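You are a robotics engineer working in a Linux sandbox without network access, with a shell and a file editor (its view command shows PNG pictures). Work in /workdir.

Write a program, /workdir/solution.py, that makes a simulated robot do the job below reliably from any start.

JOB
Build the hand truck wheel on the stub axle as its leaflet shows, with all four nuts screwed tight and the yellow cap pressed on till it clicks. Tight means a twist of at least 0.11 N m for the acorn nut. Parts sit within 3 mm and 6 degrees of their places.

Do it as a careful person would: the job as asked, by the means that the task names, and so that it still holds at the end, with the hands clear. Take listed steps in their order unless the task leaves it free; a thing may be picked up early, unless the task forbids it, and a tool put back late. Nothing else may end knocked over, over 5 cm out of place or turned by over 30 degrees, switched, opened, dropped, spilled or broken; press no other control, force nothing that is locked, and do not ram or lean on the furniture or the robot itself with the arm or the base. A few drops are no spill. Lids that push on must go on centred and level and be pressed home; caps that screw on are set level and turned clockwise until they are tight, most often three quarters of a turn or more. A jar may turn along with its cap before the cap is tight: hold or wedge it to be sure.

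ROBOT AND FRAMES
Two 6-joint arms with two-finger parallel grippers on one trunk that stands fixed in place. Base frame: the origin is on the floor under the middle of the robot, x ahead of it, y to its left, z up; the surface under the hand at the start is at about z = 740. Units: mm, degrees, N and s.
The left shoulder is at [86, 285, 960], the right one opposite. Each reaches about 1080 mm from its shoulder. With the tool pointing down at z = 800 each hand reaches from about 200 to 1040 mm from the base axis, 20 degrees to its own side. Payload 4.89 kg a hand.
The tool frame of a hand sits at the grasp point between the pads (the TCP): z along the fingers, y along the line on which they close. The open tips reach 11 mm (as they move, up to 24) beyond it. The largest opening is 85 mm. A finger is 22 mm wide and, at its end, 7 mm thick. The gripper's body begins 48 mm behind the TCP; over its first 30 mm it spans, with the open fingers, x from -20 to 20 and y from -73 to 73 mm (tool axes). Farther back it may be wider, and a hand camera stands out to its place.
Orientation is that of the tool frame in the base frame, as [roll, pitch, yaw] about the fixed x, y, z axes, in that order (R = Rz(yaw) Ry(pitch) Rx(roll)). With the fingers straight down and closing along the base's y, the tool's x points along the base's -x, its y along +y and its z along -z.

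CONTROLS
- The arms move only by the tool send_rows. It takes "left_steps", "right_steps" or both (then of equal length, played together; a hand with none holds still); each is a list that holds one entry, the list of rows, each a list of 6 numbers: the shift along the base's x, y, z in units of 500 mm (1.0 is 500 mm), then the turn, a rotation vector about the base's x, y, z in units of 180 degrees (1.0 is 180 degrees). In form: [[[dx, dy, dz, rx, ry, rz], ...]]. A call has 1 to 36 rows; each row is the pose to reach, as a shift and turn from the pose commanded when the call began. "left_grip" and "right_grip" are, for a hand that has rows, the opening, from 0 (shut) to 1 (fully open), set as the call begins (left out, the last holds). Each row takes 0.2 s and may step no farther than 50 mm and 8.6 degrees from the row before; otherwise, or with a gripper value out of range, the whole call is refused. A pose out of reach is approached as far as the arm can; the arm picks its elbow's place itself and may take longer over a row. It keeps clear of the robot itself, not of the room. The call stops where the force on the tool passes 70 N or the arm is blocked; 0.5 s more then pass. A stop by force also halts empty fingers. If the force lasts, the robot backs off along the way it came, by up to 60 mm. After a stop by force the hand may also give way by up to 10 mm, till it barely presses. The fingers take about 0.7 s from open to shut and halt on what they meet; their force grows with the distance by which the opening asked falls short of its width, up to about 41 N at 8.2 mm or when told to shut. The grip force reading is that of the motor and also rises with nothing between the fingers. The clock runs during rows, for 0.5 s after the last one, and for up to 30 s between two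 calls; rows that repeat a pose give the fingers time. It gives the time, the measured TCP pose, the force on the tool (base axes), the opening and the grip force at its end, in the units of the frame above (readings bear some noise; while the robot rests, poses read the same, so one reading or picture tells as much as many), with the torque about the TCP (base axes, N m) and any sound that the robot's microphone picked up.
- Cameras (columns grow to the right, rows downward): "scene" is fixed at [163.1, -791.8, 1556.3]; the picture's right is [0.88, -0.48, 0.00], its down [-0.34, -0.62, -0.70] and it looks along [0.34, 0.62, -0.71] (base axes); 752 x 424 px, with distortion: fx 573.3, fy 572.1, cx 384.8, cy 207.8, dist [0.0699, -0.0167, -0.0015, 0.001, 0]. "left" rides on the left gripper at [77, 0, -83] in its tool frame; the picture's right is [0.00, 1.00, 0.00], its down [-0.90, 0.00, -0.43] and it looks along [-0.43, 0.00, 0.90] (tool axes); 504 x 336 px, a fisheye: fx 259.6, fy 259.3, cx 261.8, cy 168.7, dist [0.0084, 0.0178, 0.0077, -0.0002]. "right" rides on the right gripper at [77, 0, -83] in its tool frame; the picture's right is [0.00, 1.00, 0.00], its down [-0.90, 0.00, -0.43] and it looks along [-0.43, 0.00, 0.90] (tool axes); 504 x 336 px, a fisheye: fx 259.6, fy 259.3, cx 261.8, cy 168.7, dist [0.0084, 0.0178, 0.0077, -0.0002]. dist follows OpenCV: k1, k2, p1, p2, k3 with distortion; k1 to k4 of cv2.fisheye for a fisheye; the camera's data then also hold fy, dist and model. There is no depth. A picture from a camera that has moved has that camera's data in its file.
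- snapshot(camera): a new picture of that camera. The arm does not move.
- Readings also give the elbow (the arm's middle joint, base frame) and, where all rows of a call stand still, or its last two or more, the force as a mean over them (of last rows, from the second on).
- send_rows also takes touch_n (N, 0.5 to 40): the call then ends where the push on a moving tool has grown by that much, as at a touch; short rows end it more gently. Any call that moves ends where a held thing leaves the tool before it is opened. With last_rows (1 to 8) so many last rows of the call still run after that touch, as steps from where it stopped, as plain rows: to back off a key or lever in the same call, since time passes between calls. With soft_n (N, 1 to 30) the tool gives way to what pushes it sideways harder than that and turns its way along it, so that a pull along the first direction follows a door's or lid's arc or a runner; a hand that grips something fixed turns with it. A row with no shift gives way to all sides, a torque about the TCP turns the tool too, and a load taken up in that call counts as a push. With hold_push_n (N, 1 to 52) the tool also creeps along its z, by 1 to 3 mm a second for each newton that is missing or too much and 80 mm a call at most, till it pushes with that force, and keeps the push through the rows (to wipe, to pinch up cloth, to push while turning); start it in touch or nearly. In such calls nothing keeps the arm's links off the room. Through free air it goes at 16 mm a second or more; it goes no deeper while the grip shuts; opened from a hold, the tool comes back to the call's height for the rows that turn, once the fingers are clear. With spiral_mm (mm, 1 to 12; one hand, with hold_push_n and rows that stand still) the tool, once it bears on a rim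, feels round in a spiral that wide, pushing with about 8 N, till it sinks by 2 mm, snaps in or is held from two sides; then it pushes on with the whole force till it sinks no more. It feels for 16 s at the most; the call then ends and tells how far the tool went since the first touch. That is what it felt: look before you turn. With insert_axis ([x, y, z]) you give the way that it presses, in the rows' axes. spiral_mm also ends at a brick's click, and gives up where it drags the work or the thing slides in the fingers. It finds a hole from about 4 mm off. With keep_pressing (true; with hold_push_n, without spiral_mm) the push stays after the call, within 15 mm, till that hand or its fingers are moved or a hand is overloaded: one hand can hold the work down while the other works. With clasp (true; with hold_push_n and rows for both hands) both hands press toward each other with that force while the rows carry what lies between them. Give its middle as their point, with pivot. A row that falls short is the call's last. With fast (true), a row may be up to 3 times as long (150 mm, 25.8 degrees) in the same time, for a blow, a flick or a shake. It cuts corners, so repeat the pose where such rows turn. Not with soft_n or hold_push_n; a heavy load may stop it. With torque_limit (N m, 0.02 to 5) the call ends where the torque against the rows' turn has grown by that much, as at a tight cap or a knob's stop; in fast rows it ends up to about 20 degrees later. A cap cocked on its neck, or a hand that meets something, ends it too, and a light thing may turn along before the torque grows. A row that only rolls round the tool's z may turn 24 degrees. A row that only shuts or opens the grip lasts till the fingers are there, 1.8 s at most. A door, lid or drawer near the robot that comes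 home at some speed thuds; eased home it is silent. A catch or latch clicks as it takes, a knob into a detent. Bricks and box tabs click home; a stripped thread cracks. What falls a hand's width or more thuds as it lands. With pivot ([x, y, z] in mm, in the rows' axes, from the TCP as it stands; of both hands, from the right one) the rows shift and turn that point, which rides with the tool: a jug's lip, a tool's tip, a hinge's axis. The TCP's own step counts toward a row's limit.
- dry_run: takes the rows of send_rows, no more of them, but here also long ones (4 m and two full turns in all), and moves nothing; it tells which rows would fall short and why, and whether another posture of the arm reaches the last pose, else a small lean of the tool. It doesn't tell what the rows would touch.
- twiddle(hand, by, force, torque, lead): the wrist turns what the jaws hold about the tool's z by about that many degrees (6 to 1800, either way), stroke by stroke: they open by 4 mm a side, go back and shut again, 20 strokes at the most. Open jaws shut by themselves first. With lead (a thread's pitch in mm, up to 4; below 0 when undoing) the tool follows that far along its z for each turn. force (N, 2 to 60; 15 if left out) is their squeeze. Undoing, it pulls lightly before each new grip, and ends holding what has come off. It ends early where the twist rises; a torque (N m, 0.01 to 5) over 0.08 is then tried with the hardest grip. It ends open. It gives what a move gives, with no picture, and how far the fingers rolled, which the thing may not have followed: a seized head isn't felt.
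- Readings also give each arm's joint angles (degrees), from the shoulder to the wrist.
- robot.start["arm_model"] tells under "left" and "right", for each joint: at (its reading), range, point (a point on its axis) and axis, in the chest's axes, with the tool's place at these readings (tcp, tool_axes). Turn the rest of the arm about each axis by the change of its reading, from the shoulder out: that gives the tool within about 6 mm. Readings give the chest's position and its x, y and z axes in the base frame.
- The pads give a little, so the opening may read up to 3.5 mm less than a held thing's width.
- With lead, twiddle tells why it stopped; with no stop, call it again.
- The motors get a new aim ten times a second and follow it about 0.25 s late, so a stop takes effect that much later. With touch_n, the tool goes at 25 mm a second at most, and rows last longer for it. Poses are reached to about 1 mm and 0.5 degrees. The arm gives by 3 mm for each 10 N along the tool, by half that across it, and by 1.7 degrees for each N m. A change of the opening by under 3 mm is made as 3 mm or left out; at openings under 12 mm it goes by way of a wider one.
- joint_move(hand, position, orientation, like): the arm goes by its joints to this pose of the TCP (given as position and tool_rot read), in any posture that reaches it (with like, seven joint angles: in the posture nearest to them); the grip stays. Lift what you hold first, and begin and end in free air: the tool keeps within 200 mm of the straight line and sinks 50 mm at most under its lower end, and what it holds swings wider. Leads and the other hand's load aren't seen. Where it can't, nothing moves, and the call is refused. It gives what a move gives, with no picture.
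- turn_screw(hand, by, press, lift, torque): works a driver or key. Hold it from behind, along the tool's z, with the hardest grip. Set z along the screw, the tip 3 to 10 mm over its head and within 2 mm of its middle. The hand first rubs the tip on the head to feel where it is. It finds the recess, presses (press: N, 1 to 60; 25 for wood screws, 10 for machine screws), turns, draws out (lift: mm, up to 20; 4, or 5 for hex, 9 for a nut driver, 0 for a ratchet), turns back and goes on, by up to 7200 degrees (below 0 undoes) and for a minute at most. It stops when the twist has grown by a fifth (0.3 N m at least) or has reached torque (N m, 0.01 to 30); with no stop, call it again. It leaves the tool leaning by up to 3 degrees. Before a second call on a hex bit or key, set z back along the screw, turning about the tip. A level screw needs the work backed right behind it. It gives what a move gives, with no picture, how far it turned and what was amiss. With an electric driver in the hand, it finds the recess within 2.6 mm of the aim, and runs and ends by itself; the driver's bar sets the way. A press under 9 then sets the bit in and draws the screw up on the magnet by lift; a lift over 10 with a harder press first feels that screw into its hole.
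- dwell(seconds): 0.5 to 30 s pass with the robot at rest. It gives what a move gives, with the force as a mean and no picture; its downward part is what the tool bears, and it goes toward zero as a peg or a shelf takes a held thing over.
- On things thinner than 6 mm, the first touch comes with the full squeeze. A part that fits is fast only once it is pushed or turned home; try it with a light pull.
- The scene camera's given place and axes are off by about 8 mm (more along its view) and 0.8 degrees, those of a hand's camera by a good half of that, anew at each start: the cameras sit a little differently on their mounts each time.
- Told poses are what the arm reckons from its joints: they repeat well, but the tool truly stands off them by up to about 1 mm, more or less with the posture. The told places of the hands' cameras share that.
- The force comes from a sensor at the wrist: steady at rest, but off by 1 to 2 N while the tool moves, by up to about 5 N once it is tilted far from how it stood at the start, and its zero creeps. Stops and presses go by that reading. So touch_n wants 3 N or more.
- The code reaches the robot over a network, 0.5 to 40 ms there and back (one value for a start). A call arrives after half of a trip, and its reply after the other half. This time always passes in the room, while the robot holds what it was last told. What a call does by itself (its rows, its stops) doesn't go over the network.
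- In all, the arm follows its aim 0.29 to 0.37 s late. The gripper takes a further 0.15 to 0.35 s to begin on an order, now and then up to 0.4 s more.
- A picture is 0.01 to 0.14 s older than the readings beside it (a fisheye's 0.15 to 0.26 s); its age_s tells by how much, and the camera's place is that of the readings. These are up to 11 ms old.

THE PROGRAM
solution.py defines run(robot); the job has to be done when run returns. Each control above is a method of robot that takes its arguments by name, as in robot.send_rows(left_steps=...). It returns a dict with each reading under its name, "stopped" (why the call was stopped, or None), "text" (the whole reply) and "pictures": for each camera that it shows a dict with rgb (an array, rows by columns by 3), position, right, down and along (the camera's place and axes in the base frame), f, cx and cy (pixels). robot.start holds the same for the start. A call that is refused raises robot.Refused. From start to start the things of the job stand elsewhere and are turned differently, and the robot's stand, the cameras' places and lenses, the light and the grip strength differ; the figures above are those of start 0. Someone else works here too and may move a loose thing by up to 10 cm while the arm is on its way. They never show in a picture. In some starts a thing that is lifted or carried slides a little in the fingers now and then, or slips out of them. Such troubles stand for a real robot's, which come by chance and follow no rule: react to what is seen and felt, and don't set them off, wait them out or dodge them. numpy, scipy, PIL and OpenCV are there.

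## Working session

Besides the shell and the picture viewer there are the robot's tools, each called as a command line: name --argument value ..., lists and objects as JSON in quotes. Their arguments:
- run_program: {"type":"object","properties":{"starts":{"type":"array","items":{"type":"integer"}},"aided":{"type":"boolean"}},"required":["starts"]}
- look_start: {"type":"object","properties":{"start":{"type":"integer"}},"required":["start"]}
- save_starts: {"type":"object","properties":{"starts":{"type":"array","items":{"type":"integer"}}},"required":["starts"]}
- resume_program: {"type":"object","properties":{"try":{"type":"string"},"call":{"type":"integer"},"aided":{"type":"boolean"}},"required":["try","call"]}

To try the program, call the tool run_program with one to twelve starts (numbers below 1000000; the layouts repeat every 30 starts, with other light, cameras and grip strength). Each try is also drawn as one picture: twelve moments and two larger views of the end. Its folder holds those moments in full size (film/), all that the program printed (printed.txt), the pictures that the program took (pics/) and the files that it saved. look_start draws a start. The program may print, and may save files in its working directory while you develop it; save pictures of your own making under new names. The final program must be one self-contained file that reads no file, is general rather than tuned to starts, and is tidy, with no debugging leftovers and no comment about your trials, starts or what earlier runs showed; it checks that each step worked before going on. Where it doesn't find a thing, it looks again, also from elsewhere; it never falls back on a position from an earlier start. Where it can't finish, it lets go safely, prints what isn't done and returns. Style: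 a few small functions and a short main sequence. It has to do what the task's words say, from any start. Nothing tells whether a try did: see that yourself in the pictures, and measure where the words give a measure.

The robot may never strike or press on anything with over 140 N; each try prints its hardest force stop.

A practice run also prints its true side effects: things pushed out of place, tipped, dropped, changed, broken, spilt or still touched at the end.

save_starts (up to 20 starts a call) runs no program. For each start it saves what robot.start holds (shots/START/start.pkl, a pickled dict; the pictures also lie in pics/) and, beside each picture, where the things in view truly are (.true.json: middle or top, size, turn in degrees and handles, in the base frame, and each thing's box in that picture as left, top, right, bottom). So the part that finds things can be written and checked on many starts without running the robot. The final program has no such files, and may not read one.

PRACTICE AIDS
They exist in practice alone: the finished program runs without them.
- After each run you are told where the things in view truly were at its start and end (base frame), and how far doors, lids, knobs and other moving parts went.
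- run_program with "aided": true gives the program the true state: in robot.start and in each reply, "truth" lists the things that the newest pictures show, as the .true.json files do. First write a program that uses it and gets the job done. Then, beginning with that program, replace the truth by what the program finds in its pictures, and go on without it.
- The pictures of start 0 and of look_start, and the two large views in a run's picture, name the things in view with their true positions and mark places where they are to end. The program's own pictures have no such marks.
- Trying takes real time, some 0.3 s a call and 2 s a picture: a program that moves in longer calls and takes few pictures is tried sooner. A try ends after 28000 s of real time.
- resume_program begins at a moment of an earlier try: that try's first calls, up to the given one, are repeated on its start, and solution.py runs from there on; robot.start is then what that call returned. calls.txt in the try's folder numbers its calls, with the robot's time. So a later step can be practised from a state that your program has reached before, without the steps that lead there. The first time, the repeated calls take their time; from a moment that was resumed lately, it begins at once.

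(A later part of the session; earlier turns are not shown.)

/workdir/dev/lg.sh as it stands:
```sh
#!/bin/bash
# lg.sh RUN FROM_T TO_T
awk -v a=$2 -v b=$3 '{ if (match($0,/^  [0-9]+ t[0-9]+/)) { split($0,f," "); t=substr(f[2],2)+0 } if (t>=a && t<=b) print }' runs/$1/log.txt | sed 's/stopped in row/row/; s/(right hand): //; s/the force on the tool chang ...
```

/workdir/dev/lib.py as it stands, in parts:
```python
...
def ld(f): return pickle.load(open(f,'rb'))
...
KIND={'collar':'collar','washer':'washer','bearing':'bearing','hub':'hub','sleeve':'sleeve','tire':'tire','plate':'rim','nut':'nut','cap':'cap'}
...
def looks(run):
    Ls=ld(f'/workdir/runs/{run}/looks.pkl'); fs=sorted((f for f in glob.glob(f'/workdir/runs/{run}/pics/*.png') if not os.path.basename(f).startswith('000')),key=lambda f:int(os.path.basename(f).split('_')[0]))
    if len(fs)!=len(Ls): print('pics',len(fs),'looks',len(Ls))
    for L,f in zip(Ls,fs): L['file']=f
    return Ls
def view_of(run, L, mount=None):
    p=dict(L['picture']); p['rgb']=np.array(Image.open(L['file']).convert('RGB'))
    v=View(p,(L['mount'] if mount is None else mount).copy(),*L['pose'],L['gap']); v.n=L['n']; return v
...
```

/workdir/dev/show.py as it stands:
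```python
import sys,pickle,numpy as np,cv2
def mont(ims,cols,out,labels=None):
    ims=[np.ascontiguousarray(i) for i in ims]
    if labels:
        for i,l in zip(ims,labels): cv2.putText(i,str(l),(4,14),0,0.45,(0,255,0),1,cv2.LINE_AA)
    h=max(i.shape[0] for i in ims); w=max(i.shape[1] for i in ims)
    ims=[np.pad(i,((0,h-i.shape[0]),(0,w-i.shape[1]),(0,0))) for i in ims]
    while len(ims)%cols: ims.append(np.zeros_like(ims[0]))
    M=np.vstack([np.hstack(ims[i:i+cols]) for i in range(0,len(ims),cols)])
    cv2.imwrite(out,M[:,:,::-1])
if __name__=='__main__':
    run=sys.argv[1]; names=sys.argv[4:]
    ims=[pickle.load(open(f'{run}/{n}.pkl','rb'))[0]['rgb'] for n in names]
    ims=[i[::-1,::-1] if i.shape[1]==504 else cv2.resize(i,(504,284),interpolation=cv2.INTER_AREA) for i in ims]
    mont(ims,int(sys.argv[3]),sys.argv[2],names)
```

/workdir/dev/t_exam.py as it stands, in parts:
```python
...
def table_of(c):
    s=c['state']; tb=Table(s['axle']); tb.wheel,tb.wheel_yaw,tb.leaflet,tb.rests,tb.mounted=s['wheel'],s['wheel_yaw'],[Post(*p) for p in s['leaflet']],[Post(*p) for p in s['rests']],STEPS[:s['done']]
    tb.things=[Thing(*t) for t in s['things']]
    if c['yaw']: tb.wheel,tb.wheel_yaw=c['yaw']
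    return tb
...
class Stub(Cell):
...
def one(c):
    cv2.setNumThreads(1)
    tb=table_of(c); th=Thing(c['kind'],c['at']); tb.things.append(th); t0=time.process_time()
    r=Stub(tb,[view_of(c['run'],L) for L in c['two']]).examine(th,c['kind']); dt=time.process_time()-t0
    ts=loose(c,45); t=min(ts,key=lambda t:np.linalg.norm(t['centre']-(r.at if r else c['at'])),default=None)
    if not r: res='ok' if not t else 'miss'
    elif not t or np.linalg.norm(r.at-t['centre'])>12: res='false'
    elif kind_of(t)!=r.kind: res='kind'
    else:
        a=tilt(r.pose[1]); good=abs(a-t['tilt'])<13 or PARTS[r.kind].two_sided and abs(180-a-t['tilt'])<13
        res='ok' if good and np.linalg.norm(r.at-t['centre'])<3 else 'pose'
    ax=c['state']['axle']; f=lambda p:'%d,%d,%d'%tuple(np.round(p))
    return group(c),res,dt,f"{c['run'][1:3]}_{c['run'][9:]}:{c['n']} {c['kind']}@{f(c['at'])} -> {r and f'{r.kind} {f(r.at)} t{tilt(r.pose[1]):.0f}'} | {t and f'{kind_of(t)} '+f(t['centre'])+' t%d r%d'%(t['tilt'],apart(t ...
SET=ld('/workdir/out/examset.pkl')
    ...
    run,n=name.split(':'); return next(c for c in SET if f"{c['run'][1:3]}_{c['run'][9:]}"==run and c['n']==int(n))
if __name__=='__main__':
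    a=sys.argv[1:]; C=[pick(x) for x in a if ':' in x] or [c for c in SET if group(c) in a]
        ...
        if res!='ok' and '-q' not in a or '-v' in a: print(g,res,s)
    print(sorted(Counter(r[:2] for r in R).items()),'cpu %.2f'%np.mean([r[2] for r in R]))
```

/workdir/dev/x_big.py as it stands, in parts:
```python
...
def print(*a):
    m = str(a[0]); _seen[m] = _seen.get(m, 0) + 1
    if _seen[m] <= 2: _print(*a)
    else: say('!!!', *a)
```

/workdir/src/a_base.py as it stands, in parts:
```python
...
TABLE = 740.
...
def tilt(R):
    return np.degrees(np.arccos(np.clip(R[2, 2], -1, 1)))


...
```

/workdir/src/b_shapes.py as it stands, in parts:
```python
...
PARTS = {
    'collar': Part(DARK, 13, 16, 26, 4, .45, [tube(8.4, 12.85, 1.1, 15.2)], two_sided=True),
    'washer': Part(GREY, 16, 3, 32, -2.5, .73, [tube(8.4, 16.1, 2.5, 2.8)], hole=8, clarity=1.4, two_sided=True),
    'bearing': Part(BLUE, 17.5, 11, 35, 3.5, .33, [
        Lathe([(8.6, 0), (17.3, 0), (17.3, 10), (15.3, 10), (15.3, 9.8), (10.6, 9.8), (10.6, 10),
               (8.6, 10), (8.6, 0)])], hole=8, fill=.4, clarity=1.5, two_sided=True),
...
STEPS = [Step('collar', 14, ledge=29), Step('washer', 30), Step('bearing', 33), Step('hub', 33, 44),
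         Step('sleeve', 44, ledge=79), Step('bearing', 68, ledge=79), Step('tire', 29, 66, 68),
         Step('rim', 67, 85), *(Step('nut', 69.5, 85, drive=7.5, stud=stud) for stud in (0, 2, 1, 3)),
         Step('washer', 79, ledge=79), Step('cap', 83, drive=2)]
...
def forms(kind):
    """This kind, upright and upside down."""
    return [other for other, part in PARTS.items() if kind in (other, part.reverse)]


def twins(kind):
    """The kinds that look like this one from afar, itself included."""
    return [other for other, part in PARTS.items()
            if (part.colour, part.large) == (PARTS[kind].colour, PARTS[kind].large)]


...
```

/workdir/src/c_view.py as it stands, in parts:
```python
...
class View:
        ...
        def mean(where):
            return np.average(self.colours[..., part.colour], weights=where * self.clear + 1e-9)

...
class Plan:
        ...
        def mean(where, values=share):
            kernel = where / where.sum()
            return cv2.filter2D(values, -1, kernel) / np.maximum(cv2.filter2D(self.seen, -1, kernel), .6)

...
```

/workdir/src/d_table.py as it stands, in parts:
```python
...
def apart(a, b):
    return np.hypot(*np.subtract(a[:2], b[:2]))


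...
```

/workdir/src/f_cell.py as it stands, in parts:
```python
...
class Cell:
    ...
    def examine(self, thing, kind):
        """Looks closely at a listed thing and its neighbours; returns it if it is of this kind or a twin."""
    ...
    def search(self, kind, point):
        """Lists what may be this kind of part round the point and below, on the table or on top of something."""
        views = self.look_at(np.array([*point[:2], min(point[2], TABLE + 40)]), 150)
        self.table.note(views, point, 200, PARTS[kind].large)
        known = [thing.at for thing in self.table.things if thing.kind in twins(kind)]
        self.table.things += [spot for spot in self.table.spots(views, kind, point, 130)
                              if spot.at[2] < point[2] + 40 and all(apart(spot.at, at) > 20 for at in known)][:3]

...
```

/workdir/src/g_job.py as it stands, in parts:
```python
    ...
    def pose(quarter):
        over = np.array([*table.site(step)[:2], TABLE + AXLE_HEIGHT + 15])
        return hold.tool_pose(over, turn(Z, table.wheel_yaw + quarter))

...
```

```bash
cd /workdir && F='look_at.spin\|go.travel'; bash dev/lg.sh 042_start72 395 600 150 | grep -v "$F" | grep -v 'EXAMINE [cnw]' | head -40; echo; bash dev/lg.sh 042_start73 378 560 150 | grep -v "$F" | head -30; cat dev/mkset.py
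```

```text
DROP tire [-48.36  71.93 112.83] [([-61.0, 81.0, 69.0], 34)]
!!! DROP tire r87 -> [([-61.0, 81.0, 69.0], 34)]
  283 t398 r recover.grip 1 {'grip': 57} p[ 441.7 -128.3  906.7] F[-0.4  0.   0.1] Tz-0.01 gap56.8 q[21, 6, 120, 127, 90, -69]   
  285 t400 r travel 1  p[ 441.2 -128.5  933.9] F[-0.4  0.1  0.1] Tz-0.02 gap56.8 q[21, 4, 118, 122, 90, -69]   
  286 t402 r travel 7 {'fast': True, 'grip': 85} p[ 517.8 -128.1  929.8] F[-0.8  0.   0.5] Tz-0.02 gap84.7 q[18, 12, 109, 121, 90, -72]   
EXAMINE tire [ 521.27 -130.05  802.  ] 0.70 for tire
  291 t409 r travel 1  p[ 517.6 -128.   937.8] F[-0.3 -0.2 -0.1] Tz-0.03 gap84.7 q[18, 12, 108, 120, 90, 18]   
  292 t411 r travel 7 {'fast': True, 'grip': 85} p[ 521.4 -130.2  954.3] F[-0.6 -0.3 -0.1] Tz-0.01 gap84.7 q[18, 11, 107, 118, 90, -27]   
EXAMINE tire [ 513.27 -120.05  751.  ] 0.40 for tire
  297 t419 r travel 7 {'fast': True, 'grip': 85} p[ 513.4 -119.5  953.6] F[-0.3 -0.1  0.4] Tz-0.02 gap84.7 q[19, 11, 107, 118, 90, 19]   
  302 t427 r travel 14 {'fast': True} p[ 449.6 -520.3 1099.5] F[-0.2  0.2  0.2] Tz0.0 gap84.7 q[-34, -15, 109, 94, 90, -34]   
  304 t431 l travel 13 {'fast': True, 'grip': 85} p[ 493.7  107.  1040.7] F[0.1 0.3 0.3] Tz0.01 gap85.3 q[20, 11, 90, 90, 88, 8]   
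  307 t433 l travel 8 {'fast': True, 'grip': 85} p[ 655.5  136.1 1040.1] F[ 0.   0.3 -0.6] Tz-0.01 gap85.3 q[15, 18, 87, 115, 93, 18]   
  310 t436 l travel 14 {'fast': True} p[ 450.1  520.1 1099.4] F[ 0.4  0.3 -0.2] Tz-0.01 gap85.3 q[-34, -15, 109, 94, 90, -34]   
  312 t438 r travel 7 {'fast': True, 'grip': 85} p[ 494.  -532.6 1039.3] F[-0.7 -0.1  0. ] Tz-0.02 gap84.7 q[-29, 0, 104, 93, 96, -27]   
  315 t441 r travel 8 {'fast': True, 'grip': 85} p[ 655.  -565.6 1040.5] F[0.  0.1 0.2] Tz0.0 gap84.7 q[-27, 11, 96, 117, 88, -9]   
  318 t444 r travel 13 {'fast': True, 'grip': 85} p[ 493.7 -194.2 1040.5] F[-0.5 -0.7  0.2] Tz-0.05 gap84.7 q[11, 5, 98, 91, 88, 8]   
  321 t446 r travel 8 {'fast': True, 'grip': 85} p[ 655.5 -218.  1039.8] F[-0.5  0.3  0.2] Tz0.0 gap84.7 q[7, 14, 93, 116, 93, 16]   
  324 t452 r travel 10 {'fast': True, 'grip': 85} p[ 635.  -150.5  948.2] F[-0.5  0.1  0.3] Tz-0.01 gap84.7 q[13, 23, 92, 114, 90, -77]   
  329 t460 r travel 7 {'fast': True, 'grip': 85} p[ 517.2 -130.2  947.5] F[0.  0.  0.2] Tz-0.01 gap84.7 q[18, 11, 108, 118, 90, 63]   
  334 t469 r travel 12 {'fast': True, 'grip': 85} p[ 496.1 -248.6  948.3] F[-0.2  0.3  0.1] Tz-0.03 gap84.7 q[5, 1, 118, 119, 90, 95]   
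  339 t477 r travel 10 {'fast': True, 'grip': 85} p[ 682.8 -338.5  863. ] F[-0.2 -0.8  0. ] Tz-0.08 gap84.7 q[-13, 42, 73, 80, 70, 26]   
  344 t483 r travel 2  p[ 683.1 -338.1  909.6] F[-0.7 -0.8 -0.6] Tz-0.14 gap84.7 q[-13, 40, 71, 75, 70, -64]   
  345 t486 r travel 9 {'fast': True, 'grip': 85} p[ 564.8 -199.2  930.1] F[-0.5  0.1  0.3] Tz0.01 gap84.7 q[10, 13, 108, 121, 90, -36]   
!!! no tire found
EXAMINE tire [ 515.27 -130.05  751.  ] 0.52 for tire
  350 t492 r travel 1  p[ 565.5 -199.9  937.9] F[-0.1 -0.2  0.1] Tz-0.01 gap84.7 q[9, 13, 107, 120, 90, 54]   
  351 t494 r travel 7 {'fast': True, 'grip': 85} p[ 515.1 -130.2  953.2] F[-0.4 -0.5 -0.2] Tz0.0 gap84.7 q[18, 10, 108, 118, 90, 18]   
EXAMINE tire [ 205.63 -237.98  751.  ] 0.29 for tire
  356 t501 r travel 11 {'fast': True, 'grip': 85} p[ 205.  -238.2  903.2] F[-0.4  0.   0.5] Tz-0.01 gap84.7 q[16, -41, 151, 111, 90, 151]   
EXAMINE rim [ 475.63 -607.98  751.  ] 0.92 for tire
  361 t508 r travel 14 {'fast': True, 'grip': 85} p[ 475.9 -608.5  902.5] F[-0.1  0.1  0. ] Tz-0.01 gap84.7 q[-42, 4, 124, 128, 90, 4]   
  366 t513 r travel 12 {'fast': True} p[ 450.4 -519.5 1099.7] F[-0.3  0.1  0.5] Tz-0.03 gap84.7 q[-34, -15, 110, 94, 90, -34]   
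  368 t516 l travel 12 {'fast': True, 'grip': 85} p[ 493.6  151.4 1040.5] F[0.  0.3 0.5] Tz0.03 gap85.3 q[14, 7, 96, 92, 85, 24]   
  371 t519 l travel 8 {'fast': True, 'grip': 85} p[ 655.8  107.  1040.1] F[ 0.4  0.2 -0.2] Tz-0.01 gap85.3 q[17, 19, 86, 115, 91, 5]   
  374 t522 l travel 14 {'fast': True} p[ 449.5  520.  1099.9] F[ 0.5  0.2 -0.3] Tz-0.01 gap85.3 q[-34, -15, 110, 94, 90, -34]   
  376 t524 r travel 6 {'fast': True, 'grip': 85} p[ 493.7 -495.1 1039.9] F[ 0.  -0.2  0.3] Tz-0.03 gap84.7 q[-23, -2, 105, 94, 98, -40]   
  379 t526 r travel 8 {'fast': True, 'grip': 85} p[ 655.6 -545.5 1039.9] F[-0.2  0.1  0.2] Tz0.0 gap84.7 q[-26, 10, 97, 117, 87, -18]   
  382 t530 r travel 13 {'fast': True, 'grip': 85} p[ 493.1 -163.5 1040.2] F[-0.2 -0.3  0.4] Tz-0.03 gap84.7 q[16, 8, 95, 90, 91, -2]   
  385 t532 r travel 8 {'fast': True, 'grip': 85} p[ 655.5 -213.8 1040.1] F[-0.3  0.7 -0.3] Tz-0.03 gap84.7 q[8, 14, 92, 116, 92, 14]   

DROP rim [-26.84 -90.62 112.97] [([-41.0, -123.0, 44.0], 48)]
!!! DROP rim r95 -> [([-41.0, -123.0, 44.0], 48)]
  281 t381 r recover.grip 1 {'grip': 58} p[ 537.3 -241.2  877.6] F[ 0.2  0.  -0.1] Tz-0.02 gap58.4 q[5, 13, 118, 131, 90, 18]   
  283 t383 r travel 1  p[ 537.4 -241.   903.7] F[ 0.2 -0.1  0.2] Tz-0.02 gap58.4 q[5, 10, 116, 127, 90, 18]   
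  284 t384 r travel 6 {'fast': True, 'grip': 85} p[ 537.4 -240.9  930.3] F[0.4 0.3 0. ] Tz-0.02 gap85.1 q[5, 8, 114, 122, 90, 50]   
EXAMINE rim [ 532.71 -241.72  788.  ] 0.56 for rim
  289 t391 r travel 9 {'fast': True, 'grip': 85} p[ 533.1 -241.8  906.6] F[0.2 0.  0.8] Tz-0.01 gap85.1 q[5, 10, 116, 126, 90, 50]   
EXAMINE hub [ 538.71 -263.72  751.  ] 0.78 for rim
  294 t400 r travel 1  p[ 533.2 -241.7  919.2] F[ 0.1 -0.8  0.5] Tz-0.02 gap85.1 q[5, 8, 116, 124, 90, -40]   
  295 t401 r travel 5 {'fast': True, 'grip': 85} p[ 538.7 -263.6  919. ] F[-0.2  0.7  0.1] Tz-0.01 gap85.1 q[3, 8, 116, 124, 90, -42]   
  300 t414 r travel 11 {'fast': True} p[ 449.9 -520.4 1099.9] F[0.6 0.1 0.3] Tz-0.03 gap85.1 q[-34, -15, 109, 94, 90, -34]   
  302 t417 l travel 12 {'fast': True, 'grip': 85} p[ 491.3  156.9 1039.8] F[ 0.6 -0.5  0.2] Tz0.01 gap85.1 q[16, 8, 95, 91, 89, 4]   
  305 t419 l travel 8 {'fast': True, 'grip': 85} p[ 654.5  177.8 1039.9] F[-0.4 -0.1  0.3] Tz0.02 gap85.1 q[11, 15, 91, 116, 92, 9]   
  308 t423 l travel 13 {'fast': True} p[ 449.8  520.1 1100.1] F[ 0.3 -0.4  0.2] Tz0.02 gap85.1 q[-34, -15, 109, 94, 90, -34]   
  310 t424 r travel 6 {'fast': True, 'grip': 85} p[ 492.9 -481.3 1039.8] F[ 0.3  0.3 -0.3] Tz-0.01 gap85.1 q[-23, -1, 104, 92, 95, -22]   
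  313 t427 r travel 8 {'fast': True, 'grip': 85} p[ 654.6 -505.3 1039.5] F[-0.4 -0.7  0.3] Tz0.03 gap85.1 q[-22, 10, 98, 117, 88, -9]   
  316 t430 r travel 13 {'fast': True, 'grip': 85} p[ 492.8 -148.6 1040. ] F[0.4 0.2 0.5] Tz-0.03 gap85.1 q[15, 8, 95, 91, 87, 14]   
  319 t432 r travel 8 {'fast': True, 'grip': 85} p[ 655.1 -172.1 1040.1] F[-0.1  0.   0.1] Tz0.0 gap85.1 q[12, 16, 89, 114, 94, 23]   
  322 t438 r travel 11 {'fast': True, 'grip': 85} p[670.1 -64.7 889.2] F[0.3 0.1 1.3] Tz-0.03 gap85.1 q[22, 46, 60, 88, 98, 158]   
  327 t444 r travel 9 {'fast': True, 'grip': 85} p[447.7 -12.6 863.3] F[-0.5 -2.2  1.2] Tz0.18 gap85.1 q[49, 28, 108, 134, 130, 95]   
  332 t449 r travel 1  p[447.2 -12.2 869.5] F[-0.5 -2.   0.9] Tz0.14 gap85.1 q[49, 27, 108, 132, 130, 5]   
  333 t451 r travel 9 {'fast': True, 'grip': 85} p[ 494.7 -199.1  897.9] F[ 0.2 -0.2  0.2] Tz-0.01 gap85.1 q[11, 8, 120, 128, 90, 11]   
  338 t457 r travel 7 {'fast': True, 'grip': 85} p[ 613.7 -220.   897.6] F[-0.3  0.2  0.2] Tz-0.01 gap85.1 q[7, 20, 104, 124, 90, 97]   
  343 t463 r travel 1  p[ 613.4 -219.8  908.6] F[-0.4 -0.1  0.1] Tz-0.04 gap85.1 q[7, 19, 103, 123, 90, 7]   
  344 t465 r travel 7 {'fast': True, 'grip': 85} p[ 565.  -150.2  930. ] F[-0.1 -0.1  0.2] Tz-0.01 gap85.1 q[14, 16, 104, 120, 90, 59]   
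!!! no rim found
EXAMINE rim [ 543.55 -245.11  770.  ] 0.60 for rim
  349 t471 r travel 9 {'fast': True, 'grip': 85} p[ 543.1 -245.5  938. ] F[0.3 0.1 0.4] Tz-0.02 gap85.1 q[5, 8, 113, 121, 90, 50]   
EXAMINE hub [ 536.55 -264.11  751.  ] 0.68 for rim
  354 t482 r travel 7 {'fast': True, 'grip': 85} p[ 536.1 -264.   919.1] F[ 0.4  0.2 -0.1] Tz-0.02 gap85.1 q[2, 8, 116, 124, 90, 2]   
# builds out/examset.pkl: every examine with its two looks, table state and truth
import sys; sys.path.insert(0,'/workdir/dev')
from lib import *
out=[]
for run in sorted(os.listdir('runs')):
    if run[:3] not in sys.argv[1:] or not os.path.exists(f'runs/{run}/states.pkl'): continue
    Ls=looks(run); S=ld(f'runs/{run}/states.pkl'); last=0; yaw=None
    lines=open(f'runs/{run}/log.txt').read().split('\n')
    for i,l in enumerate(lines):
        if m:=re.match(r'  (\d+) t',l): last=int(m[1])
        if m:=re.match(r' WHEEL #\d+ True \[(.*?)\] yaw (\S+)',l): yaw=(np.array(m[1].split(),float),float(m[2]))
        m=re.match(r'EXAMINE (\w+) \[(.*?)\] (\S+) for (\w+)',l)
        if not m: continue
        spin=None
        for x in lines[i+1:i+40]:
            if x.startswith(('EXAMINE','!!!')): break
            if 'look_at.spin' in x: spin=int(x.split()[0]); break
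        if not spin: continue
        two=[L for L in Ls if abs(L['n']-spin)==1]
        if len(two)<2 or not two[0].get('truth'): continue
        truth={(t['name'],*np.round(t['centre'])):t for L in two for t in L['truth']}
        out.append(dict(run=run,n=two[0]['n'],two=two,state=S[max(k for k in S if k<=spin)],yaw=yaw,at=np.array(m[2].split(),float),kind=m[4],truth=list(truth.values())))
pickle.dump(out,open('out/examset.pkl','wb')); print(len(out))
```

```bash
cd /workdir && cat > /tmp/v.py <<'EOF'
import sys; sys.path.insert(0,'/workdir/dev')
from lib import *
rows=[]
for run,n in (('042_start75',280),('042_start72',295),('042_start73',292)):
    Ls=looks(run)
    rows.append(np.hstack([np.array(Image.open(L['file']).convert('RGB'))[::-1,::-1] for L in Ls if L['n'] in (n,n-2)]))
Image.fromarray(np.vstack(rows)).save('/workdir/out/v.png')
EOF
python3 /tmp/v.py
```

```text
(no output)
```

View /workdir/out/v.png

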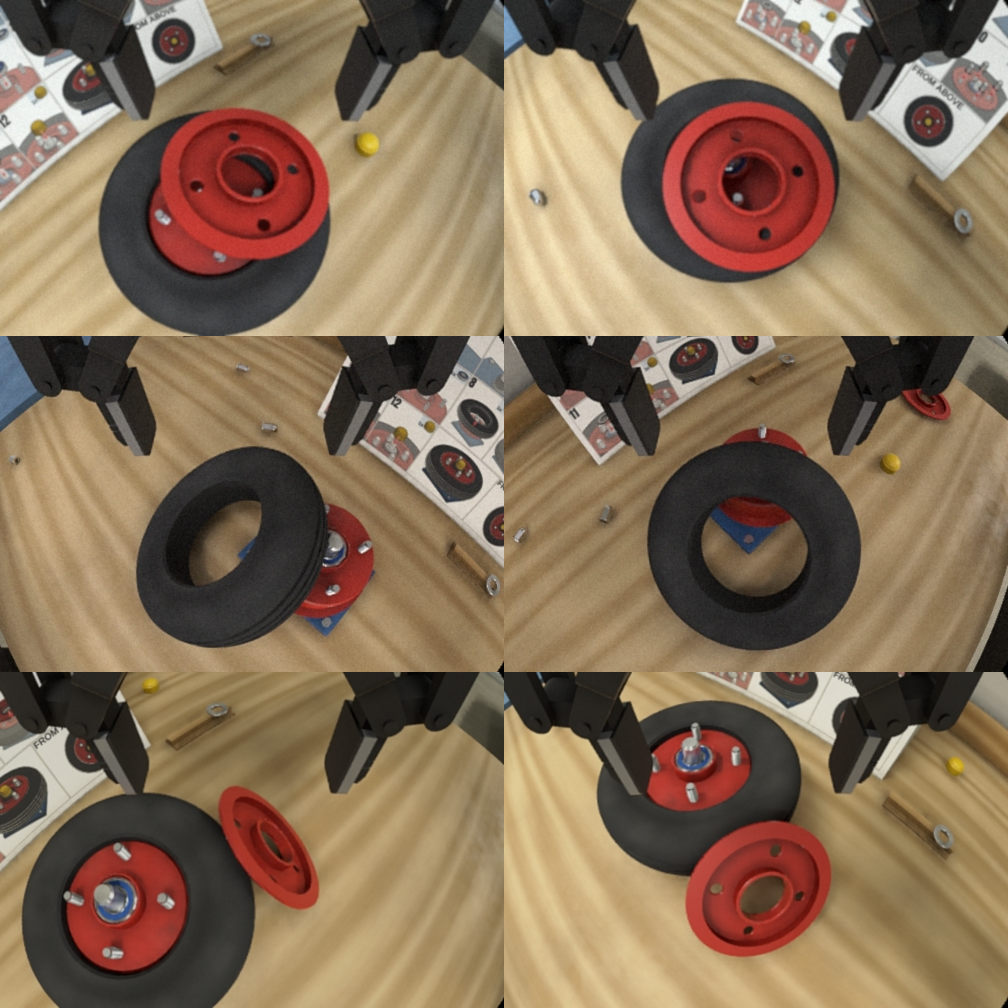

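```bash
cd /workdir && cat > dev/mkbig.py <<'EOF'
# out/bigset.pkl: look pairs with a loose large part near or on the wheel
import sys; sys.path.insert(0,'/workdir/dev')
from lib import *
out=[]; seen={}
for run in sorted(os.listdir('runs')):
    if run[:3] not in sys.argv[1:] or not os.path.exists(f'runs/{run}/states.pkl'): continue
    Ls=looks(run); S=ld(f'runs/{run}/states.pkl')
    for a,b in zip(Ls,Ls[1:]):
        if 'look_at' not in a['who'] or b['who']!=a['who'] or b['n']-a['n']!=2 or not a.get('truth'): continue
        ks=[k for k in S if k<=a['n']]
        if not ks: continue
        s=S[max(ks)]; at,tool=a['pose']
        truth={(t['name'],*np.round(t['centre'])):t for L in (a,b) for t in L['truth']}
        for t in truth.values():
            k=KIND.get(t['name'].split()[-1]); c=np.array(t['centre'],float); r=apart(c,s['axle'])
            if k not in ('hub','tire','rim') or k!=STEPS[min(s['done'],13)].kind or r<4 and t['tilt']<3: continue
            if r>190 and t['tilt']<3: continue
            off=np.linalg.norm(np.cross(c-at,tool[:,2]))
            if off>70: continue
            key=(run,k,*np.round(c/5),a['who'][-2]); seen[key]=seen.get(key,0)+1
            if seen[key]<=3: out.append(dict(run=run,n=a['n'],two=[a,b],state=s,kind=k,true=t,who=a['who'][-2],yaw=None))
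pickle.dump(out,open('out/bigset.pkl','wb'))
from collections import Counter
print(len(out),Counter((c['kind'],c['who']) for c in out))
EOF
python3 dev/mkbig.py 020 021 022 025 026 027 028 033 034 041 042 2>&1 | grep -v '^pics'
cat > dev/t_big.py <<'EOF'
# search pairs: is a spot listed near the part?  all pairs: does examine from a nearby point get the pose?
import sys; sys.path.insert(0,'/workdir/dev')
from t_exam import *
BIG=ld('/workdir/out/bigset.pkl')
def big(c):
    cv2.setNumThreads(1)
    tb=table_of(c); t=c['true']; ctr=np.array(t['centre'],float); vs=[view_of(c['run'],L) for L in c['two']]; cell=Stub(tb,vs); cell.setbacks=1
    tb.things=[x for x in tb.things if x.kind!=c['kind']]
    at,tool=c['two'][0]['pose']; t0=time.process_time()
    point=at+tool[:,2]*((at[2]-ctr[2])/-tool[2,2]); point[2]=TABLE+110
    cell.search(c['kind'],point)
    near=sorted((x for x in tb.things if x.kind in twins(c['kind']) and apart(x.at,ctr)<60),key=lambda x:-x.strength)
    res,r='unlisted',None
    if near:
        first=near[0].at; r=cell.examine(near[0],c['kind'])
        if not r: res='miss'
        else:
            a=tilt(r.pose[1]); a=180-a if PARTS[r.kind].reverse else a
            good=abs(a-t['tilt'])<5 or PARTS[r.kind].two_sided and abs(180-a-t['tilt'])<5
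            res='kind' if r.kind not in forms(c['kind']) else 'ok' if good and np.linalg.norm(r.at-ctr)<3.5 else 'pose'
    f=lambda p:'%d,%d,%d'%tuple(np.round(p-tb.axle))
    return res,time.process_time()-t0,f"{c['run'][1:3]}_{c['run'][9:]}:{c['n']} {c['kind']} {f(ctr)} t{t['tilt']} | {near and f(first)} -> {r and f'{r.kind} {f(r.at)} t{tilt(r.pose[1]):.0f}'}"
if __name__=='__main__':
    a=sys.argv[1:]; C=[c for c in BIG if f"{c['run'][1:3]}_{c['run'][9:]}:{c['n']}" in a] or BIG
    if 'every' in a: C=C[::int(a[a.index('every')+1])]
    with Pool(2) as p: R=p.map(big,C,2)
    from collections import Counter
    for res,dt,s in R:
        if res!='ok' and '-q' not in a or '-v' in a: print(res,s)
    print(sorted(Counter(r[0] for r in R).items()),'cpu %.2f'%np.mean([r[1] for r in R]))
EOF
time python3 dev/t_big.py every 2
```

```text
236 Counter({('hub', 'examine'): 76, ('tire', 'examine'): 55, ('tire', 'search'): 34, ('rim', 'examine'): 29, ('rim', 'search'): 26, ('tire', 'look_for_lost'): 9, ('hub', 'search'): 4, ('rim', 'look_for_lost'): 2, ('hub', 'look_for_lost'): 1})
Still running in the background as job /tmp/bash_jobs.1000/84769f18958e (pid 14443).
```

```bash
cat /tmp/bash_jobs.1000/84769f18958e/stdout | tail -70 | cut -c1-110; cat /tmp/bash_jobs.1000/84769f18958e/stderr
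```

```text
236 Counter({('hub', 'examine'): 76, ('tire', 'examine'): 55, ('tire', 'search'): 34, ('rim', 'examine'): 29, 
miss 20_49:375 tire 19,16,33 t5 | 30,20,11 -> None
miss 20_49:395 tire 20,15,33 t5 | 33,18,11 -> None
kind 22_60:199 hub -221,17,26 t180 | -210,41,11 -> upturned rim -215,21,36 t14
pose 22_63:373 hub 109,54,30 t4 | 104,51,11 -> hub 110,54,26 t0
miss 22_64:290 rim -19,-58,89 t6 | -19,-79,60 -> None
miss 22_64:327 rim -19,-58,89 t6 | -12,-82,30 -> None
miss 22_66:624 tire 1,8,77 t21 | 0,6,92 -> None
miss 22_66:672 tire 0,-9,34 t0 | 11,-16,11 -> None
pose 22_66:753 tire 4,-3,34 t0 | 14,-10,11 -> tire 4,-2,26 t0
miss 26_75:539 rim -2,-1,87 t13 | -2,0,60 -> None
miss 26_75:816 rim -2,1,87 t13 | 2,0,60 -> None
miss 34_63:500 rim 0,-73,87 t6 | 9,-101,11 -> None
miss 34_63:561 rim 0,-73,87 t6 | 2,-80,60 -> None
miss 34_63:709 rim 0,-73,87 t6 | -2,-100,11 -> None
miss 34_63:1353 rim -84,62,58 t75 | -66,50,11 -> None
miss 34_63:1363 rim -84,62,58 t75 | -56,51,11 -> None
miss 34_63:1424 rim -84,62,58 t75 | -63,63,48 -> None
miss 34_63:1733 rim -110,68,45 t48 | -96,62,11 -> None
miss 34_63:1787 rim -110,68,45 t48 | -87,75,11 -> None
miss 34_81:539 tire 9,56,76 t41 | 14,44,11 -> None
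miss 34_81:572 tire 9,56,76 t41 | 2,37,92 -> None
miss 34_81:598 tire 9,56,76 t41 | 6,41,11 -> None
miss 34_81:656 tire 0,37,70 t34 | 7,23,62 -> None
miss 34_81:667 tire 0,37,70 t34 | 7,40,11 -> None
miss 34_81:700 tire 11,36,70 t34 | -4,20,74 -> None
miss 34_81:726 tire -23,32,71 t35 | -18,40,11 -> None
pose 34_81:736 tire -23,32,71 t35 | -13,20,80 -> tire -19,30,74 t32
miss 34_84:362 tire -1,38,70 t34 | 10,42,11 -> None
miss 34_84:394 tire -1,38,70 t34 | 3,23,62 -> None
miss 34_84:424 tire -1,38,70 t34 | 14,42,11 -> None
miss 34_84:539 tire 34,13,70 t34 | 26,0,50 -> None
miss 34_84:552 tire 34,13,70 t34 | 36,15,11 -> None
miss 34_84:609 tire 34,13,70 t34 | 18,6,92 -> None
miss 34_84:648 tire 29,7,71 t36 | 34,22,11 -> None
miss 34_84:707 tire 29,7,71 t36 | 18,11,50 -> None
miss 34_84:773 tire 29,7,71 t36 | 15,6,98 -> None
miss 34_84:1220 tire 37,18,70 t34 | 26,10,50 -> None
miss 34_84:1233 tire 37,18,70 t34 | 33,22,11 -> None
miss 34_84:1300 tire 37,18,70 t34 | 26,6,80 -> None
pose 34_84:1396 tire 31,17,71 t35 | 22,7,80 -> tire 25,15,72 t26
miss 42_67:285 rim 8,-61,89 t6 | 21,-83,60 -> None
miss 42_67:295 rim 8,-61,89 t6 | -1,-5,54 -> None
miss 42_67:347 rim 8,-61,89 t6 | 31,-99,48 -> None
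pose 42_69:201 hub 24,-108,31 t5 | 24,-107,11 -> hub 24,-108,26 t0
kind 42_70:170 hub -197,-86,26 t180 | -174,-105,11 -> upturned rim -185,-88,34 t15
miss 42_70:329 rim -28,-56,89 t6 | -54,-90,11 -> None
pose 42_70:345 rim -28,-56,89 t6 | -18,-80,11 -> rim -28,-59,110 t24
miss 42_71:231 tire -72,105,59 t25 | -68,111,11 -> None
miss 42_71:268 tire -72,105,59 t25 | -72,109,11 -> None
miss 42_72:293 tire -61,81,69 t34 | -54,82,11 -> None
miss 42_72:330 tire -61,81,69 t34 | -53,80,11 -> None
miss 42_72:394 tire -61,81,69 t34 | -52,77,11 -> None
miss 42_73:285 rim -41,-123,44 t48 | -27,-113,11 -> None
miss 42_73:296 rim -41,-123,44 t48 | -30,-113,11 -> None
miss 42_73:398 rim -41,-123,44 t48 | -25,-114,11 -> None
pose 42_74:161 hub -12,-86,33 t6 | -15,-81,11 -> hub -13,-83,33 t0
miss 42_74:239 tire -64,70,70 t34 | -51,58,11 -> None
miss 42_74:276 tire -64,70,70 t34 | -53,68,11 -> None
miss 42_74:332 rim 15,-61,89 t6 | 34,-74,60 -> None
miss 42_74:349 rim 15,-61,89 t6 | 2,-2,60 -> None
pose 42_75:165 hub -78,-74,31 t4 | -73,-75,11 -> hub -77,-71,26 t0
miss 42_75:315 rim -8,-35,97 t12 | -3,1,60 -> None
miss 42_76:324 rim 1,-35,97 t12 | 1,-1,60 -> None
miss 42_77:306 rim -13,-32,97 t12 | -2,1,60 -> None
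[('kind', 2), ('miss', 54), ('ok', 54), ('pose', 8)] cpu 11.73

real	11m49.741s
user	23m15.835s
sys	0m1.014s
```

```bash
cd /workdir; ls; wc -l src/*.py; diff -r src src_v7 && echo same; ls runs | tail -5
```

```text
__pycache__
dev
out
pics
runs
shots
solution.py
src
src_v1
src_v2
src_v3
src_v4
src_v5
src_v6
src_v7
start0
   60 src/a_base.py
  172 src/b_shapes.py
  232 src/c_view.py
  216 src/d_table.py
  236 src/e_arm.py
  375 src/f_cell.py
  223 src/g_job.py
 1514 total
same
042_start74
042_start75
042_start76
042_start77
042_start78
```

```bash
cd /workdir; cat src/g_job.py
```

```text
# ---------------------------------------------------------------- building the wheel

def make_room(cell):
    """Moves off one small part that the wheel would hide; True once none is left."""
    cell.look_for_lost()
    for thing in sorted(cell.hopeful(), key=lambda thing: -thing.strength):
        if thing.kind in ('nut', 'washer', 'cap') and 50 < apart(thing.at, cell.table.axle) < WHEEL_ROOM:
            if (found := cell.examine(thing, thing.kind)) and found.kind != 'sleeve':
                cell.take(found, aside=True)
            return False
    return True


def check_seat(view, hold, at, tool):
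    """Corrects the hold by a picture, for the part may have slid or tipped in the fingers."""
    part, results = PARTS[hold.kind], []
    doubt = errors((.4, .3, 1.5), (1.5 if part.wall else .5, 2, 3 * part.studs), tool)
    for slide in range(0, min(int(part.height - part.tips), 13), 4):
        foot, R, _, sharpness = fit([view], part.bodies, at + tool @ (hold.foot + slide * Z), tool @ hold.R, doubt)
        results.append((sharpness - slide / 80, foot, R))
    _, foot, R = max(results, key=lambda result: result[0])
    hold.foot, hold.R = (foot - at) @ tool, tool.T @ R


def aim(cell, step):
    """Holds the part over its site, checks in a picture how it sits in the fingers and lines it up."""
    arm, table, hold = cell.right, cell.table, cell.right.hold

    def pose(quarter):
        over = np.array([*table.site(step)[:2], TABLE + AXLE_HEIGHT + 15])
        return hold.tool_pose(over, turn(Z, table.wheel_yaw + quarter))

    quarter = min(QUARTERS, key=lambda q: cell.effort(arm, *pose(q), hold.width, table.posts()))
    cell.go(arm, *pose(quarter))
    view = arm.look()
    check_seat(view, hold, *arm.measured())
    if step.stud is not None and not table.find_wheel(view):
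        raise Trouble('the studs do not show clearly')
    arm.move([pose(quarter)])


def foot_height(arm):
    at, tool = arm.measured()
    return (at + tool @ arm.hold.foot)[2] - TABLE


def slip_on(arm, step):
    """Lowers the held part onto the axle or stud as far as it or the fingers go."""
    def sink():
        arm.lower(foot_height(arm) - goal + (4 if step.drive else 1.5), 7, [foot_height(arm) - step.entry])

    def stuck():
        return foot_height(arm) > (goal + step.entry) / 2

    goal = max(step.seat + step.drive, step.ledge - arm.hold.foot[2] + tip_reach(arm.hold.width))
    over, arm.heard = arm.at - (foot_height(arm) - step.entry) * Z, ''
    sink()
    if step.kind == 'tire':     # held by one side, it would cock in a spiral
        for shift in arc(0, 0, 1.6, 1.6, range(0, 600, 100)):
            if stuck():
                arm.move([(over + [*shift, 0], arm.tool)])
                sink()
    elif stuck():
        arm.play([(arm.at, arm.tool)], hold_push_n=10, spiral_mm=4)
    if stuck() or step.kind == 'nut' and foot_height(arm) < goal - 3:
        raise Trouble(f'the {step.kind} does not go on')


def press_home(arm):
    arm.lower(9, 19)
    if 'snap' not in arm.heard and 'click' not in arm.heard:
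        raise Trouble('the cap did not click')


def tighten(arm, idle):
    """Nudges the nut on until the twist over idle is ample or forces the fingers apart, then eases off.
    True if the nut is tight."""
    twists, most, gap = [], 0., arm.read('finger_gap')
    for nudge in range(14):
        arm.spin(2.5)
        twists.append(arm.read('wrist_torque')[2] - idle)
        most, forced = max(most, sum(twists[-3:]) / 3), arm.read('finger_gap') > gap + 1
        if most > AMPLE or forced or nudge > 2 and most < .04 or arm.roll(arm.at, arm.tool) > arm.ROLL + 3:
            break
    for _ in range(4):
        if arm.read('wrist_torque')[2] - idle > .06:
            arm.spin(-2.5)
    return most > (TIGHT if forced else AMPLE)


def screw_down(arm, table, step):
    """Turns the nut in the fingers clockwise, stroke by stroke, until it is down and tight."""
    at, thread = table.site(step) + (11.5 + tip_reach(13)) * Z, step.drive / PITCH * 360
    idle = []
    while table.turned < 2 * thread:
        arm.grip(21)
        arm.move([(at, arm.tool)])
        arm.spin(-60 * ((arm.roll(arm.at, arm.tool) + arm.ROLL) // 60))
        idle.append(arm.read('wrist_torque')[2])
        start = arm.roll(arm.at, arm.tool)
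        if abs(arm.grip(0) - PARTS['nut'].width) > 3:
            raise Trouble('the nut is not between the fingers')
        stroke = 60 * ((arm.ROLL - start) // 60)
        quick = np.clip(thread - 300 - table.turned, 0, stroke)
        free = ((not quick or arm.spin(quick, torque_limit=.08))
                and (quick == stroke or arm.spin(stroke - quick, 6, torque_limit=.06)))
        tight = not free and tighten(arm, np.mean(idle[-5:]))
        table.turned += arm.roll(arm.at, arm.tool) - start
        if tight and table.turned < thread - 300:
            raise Trouble('the nut binds before it is down')
        if tight:
            return
    raise Trouble('the nut does not get tight')


def look_down(cell, step):
    arm, table, part = cell.right, cell.table, PARTS[step.kind]
    height = max(TABLE + step.seat + part.height + 45 + .7 * part.radius, TABLE + AXLE_HEIGHT + 30)
    at, tools = np.array([*table.site(step)[:2], height]), [down(table.wheel_yaw + yaw) for yaw in QUARTERS]
    cell.go(arm, at, min(tools, key=lambda tool: cell.effort(arm, at, tool, 85, table.posts())), 85)
    return arm.look()


def height_over_seat(cell, step, colour):
    """Looks how high the part is on its site; infinite if it is not there or shows less of its colour."""
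    view, table, part = look_down(cell, step), cell.table, PARTS[step.kind]
    if HUB in table.mounted:
        table.find_wheel(view, step.stud)
    site, doubt = table.site(step), errors((.7, .7, 2 + step.drive / 3), (1.5, 1.5, 4 * part.studs))
    foot, R, _, sharpness = fit([view], part.bodies, site, turn(Z, table.wheel_yaw), doubt)
    there = sharpness > .9 and view.colour_share(part, foot, R) >= colour and apart(foot, site) < 4 and tilt(R) < 7
    return foot[2] - site[2] if there else np.inf


def lower_to_site(cell, step, height, opening, touch):
    """Lowers the finger tips to a height over the part's seat; False if they meet something before."""
    arm, table = cell.right, cell.table
    poses = [grip_at(step.kind, table.site(step), turn(Z, table.wheel_yaw + yaw), 0, height)[:2] for yaw in QUARTERS]
    cell.go(arm, *min(poses, key=lambda pose: abs(arm.roll(*pose))), opening, hover=25 * Z)
    return arm.lower(25, touch) > 21


def is_on(cell, step, colour=0.):
    """Whether the part is on its site. One that hangs just over its seat is pushed down first."""
    part, height = PARTS[step.kind], height_over_seat(cell, step, colour)
    if 3.5 < height < 15 and not step.drive and not part.wall:
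        lower_to_site(cell, step, part.height - 8, max(part.width - 10, 20), 10)
        height = height_over_seat(cell, step, colour)
    return -6 < height < 6 + step.drive


def grip_on_site(cell, step):
    """Grips a part that is on its site but not driven home; False if the fingers miss it."""
    arm, part = cell.right, PARTS[step.kind]
    if lower_to_site(cell, step, step.drive + part.tips, part.width + 12, 6) and abs(arm.grip(0) - part.width) < 2.5:
        return True
    arm.grip(part.width + 12)
    return False


def has_fallen_on(cell, step):
    """Whether a part that was lost is on its site; if it has yet to be driven home, it is gripped there."""
    if step.drive:
        return is_on(cell, step, PARTS[step.kind].shows) and grip_on_site(cell, step)
    return cell.last and apart(cell.last.at, cell.table.site(step)) < 25 and is_on(cell, step, PARTS[step.kind].shows)


def mount(cell, step):
    """One attempt at a step; True if the part is on."""
    arm, table = cell.right, cell.table
    if not (cell.setbacks and has_fallen_on(cell, step)):
        if not cell.take(cell.find(step.kind)):
            return False
        table.turned = 0.
        aim(cell, step)
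        slip_on(arm, step)
    arm.hold, cell.last, cell.lost = None, Thing(step.kind, table.site(step)), True
    try:
        if step.kind == 'cap':
            press_home(arm)
        elif step.kind == 'nut':
            screw_down(arm, table, step)
    finally:
        arm.grip(PARTS[step.kind].width + 9)
    if not step.drive and not is_on(cell, step):
        raise Trouble(f'the {step.kind} is not in its place')
    table.mounted.append(step)
    cell.last, cell.lost, table.turned, table.heap = None, False, 0., []
    return True


def straighten(cell):
    """Turns the wheel by its rim towards the way that it stands in the leaflet; True once it does."""
    if not cell.table.find_wheel(look_down(cell, RIM)):
        raise Trouble('the wheel does not show clearly')
    off = (cell.table.wheel_yaw + 45) % 90 - 45
    if abs(off) > 2 and grip_on_site(cell, RIM):
        cell.right.spin(off, 4, torque_limit=.3)
        cell.right.grip(PARTS['rim'].width + 9)
        cell.table.wheel_yaw -= off
    return abs(off) <= 2


def withdraw(cell):
    for arm in cell.arms:
        cell.persist(lambda: cell.go(arm, arm.rest, down()) or True, attempts=2)


def run(robot):
    cell, steps = Cell(robot), list(STEPS)
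    if cell.persist(cell.survey, attempts=3):
        while steps:
            if steps[0].kind in ('hub', 'tire'):
                cell.persist(make_room, cell)
            if not cell.persist(mount, cell, steps[0]):
                break
            steps.pop(0)
    if not steps:
        cell.persist(straighten, cell, attempts=4)
    withdraw(cell)
    print('Not done: ' + ', '.join(step.kind for step in steps) if steps else 'The wheel is built.')
```

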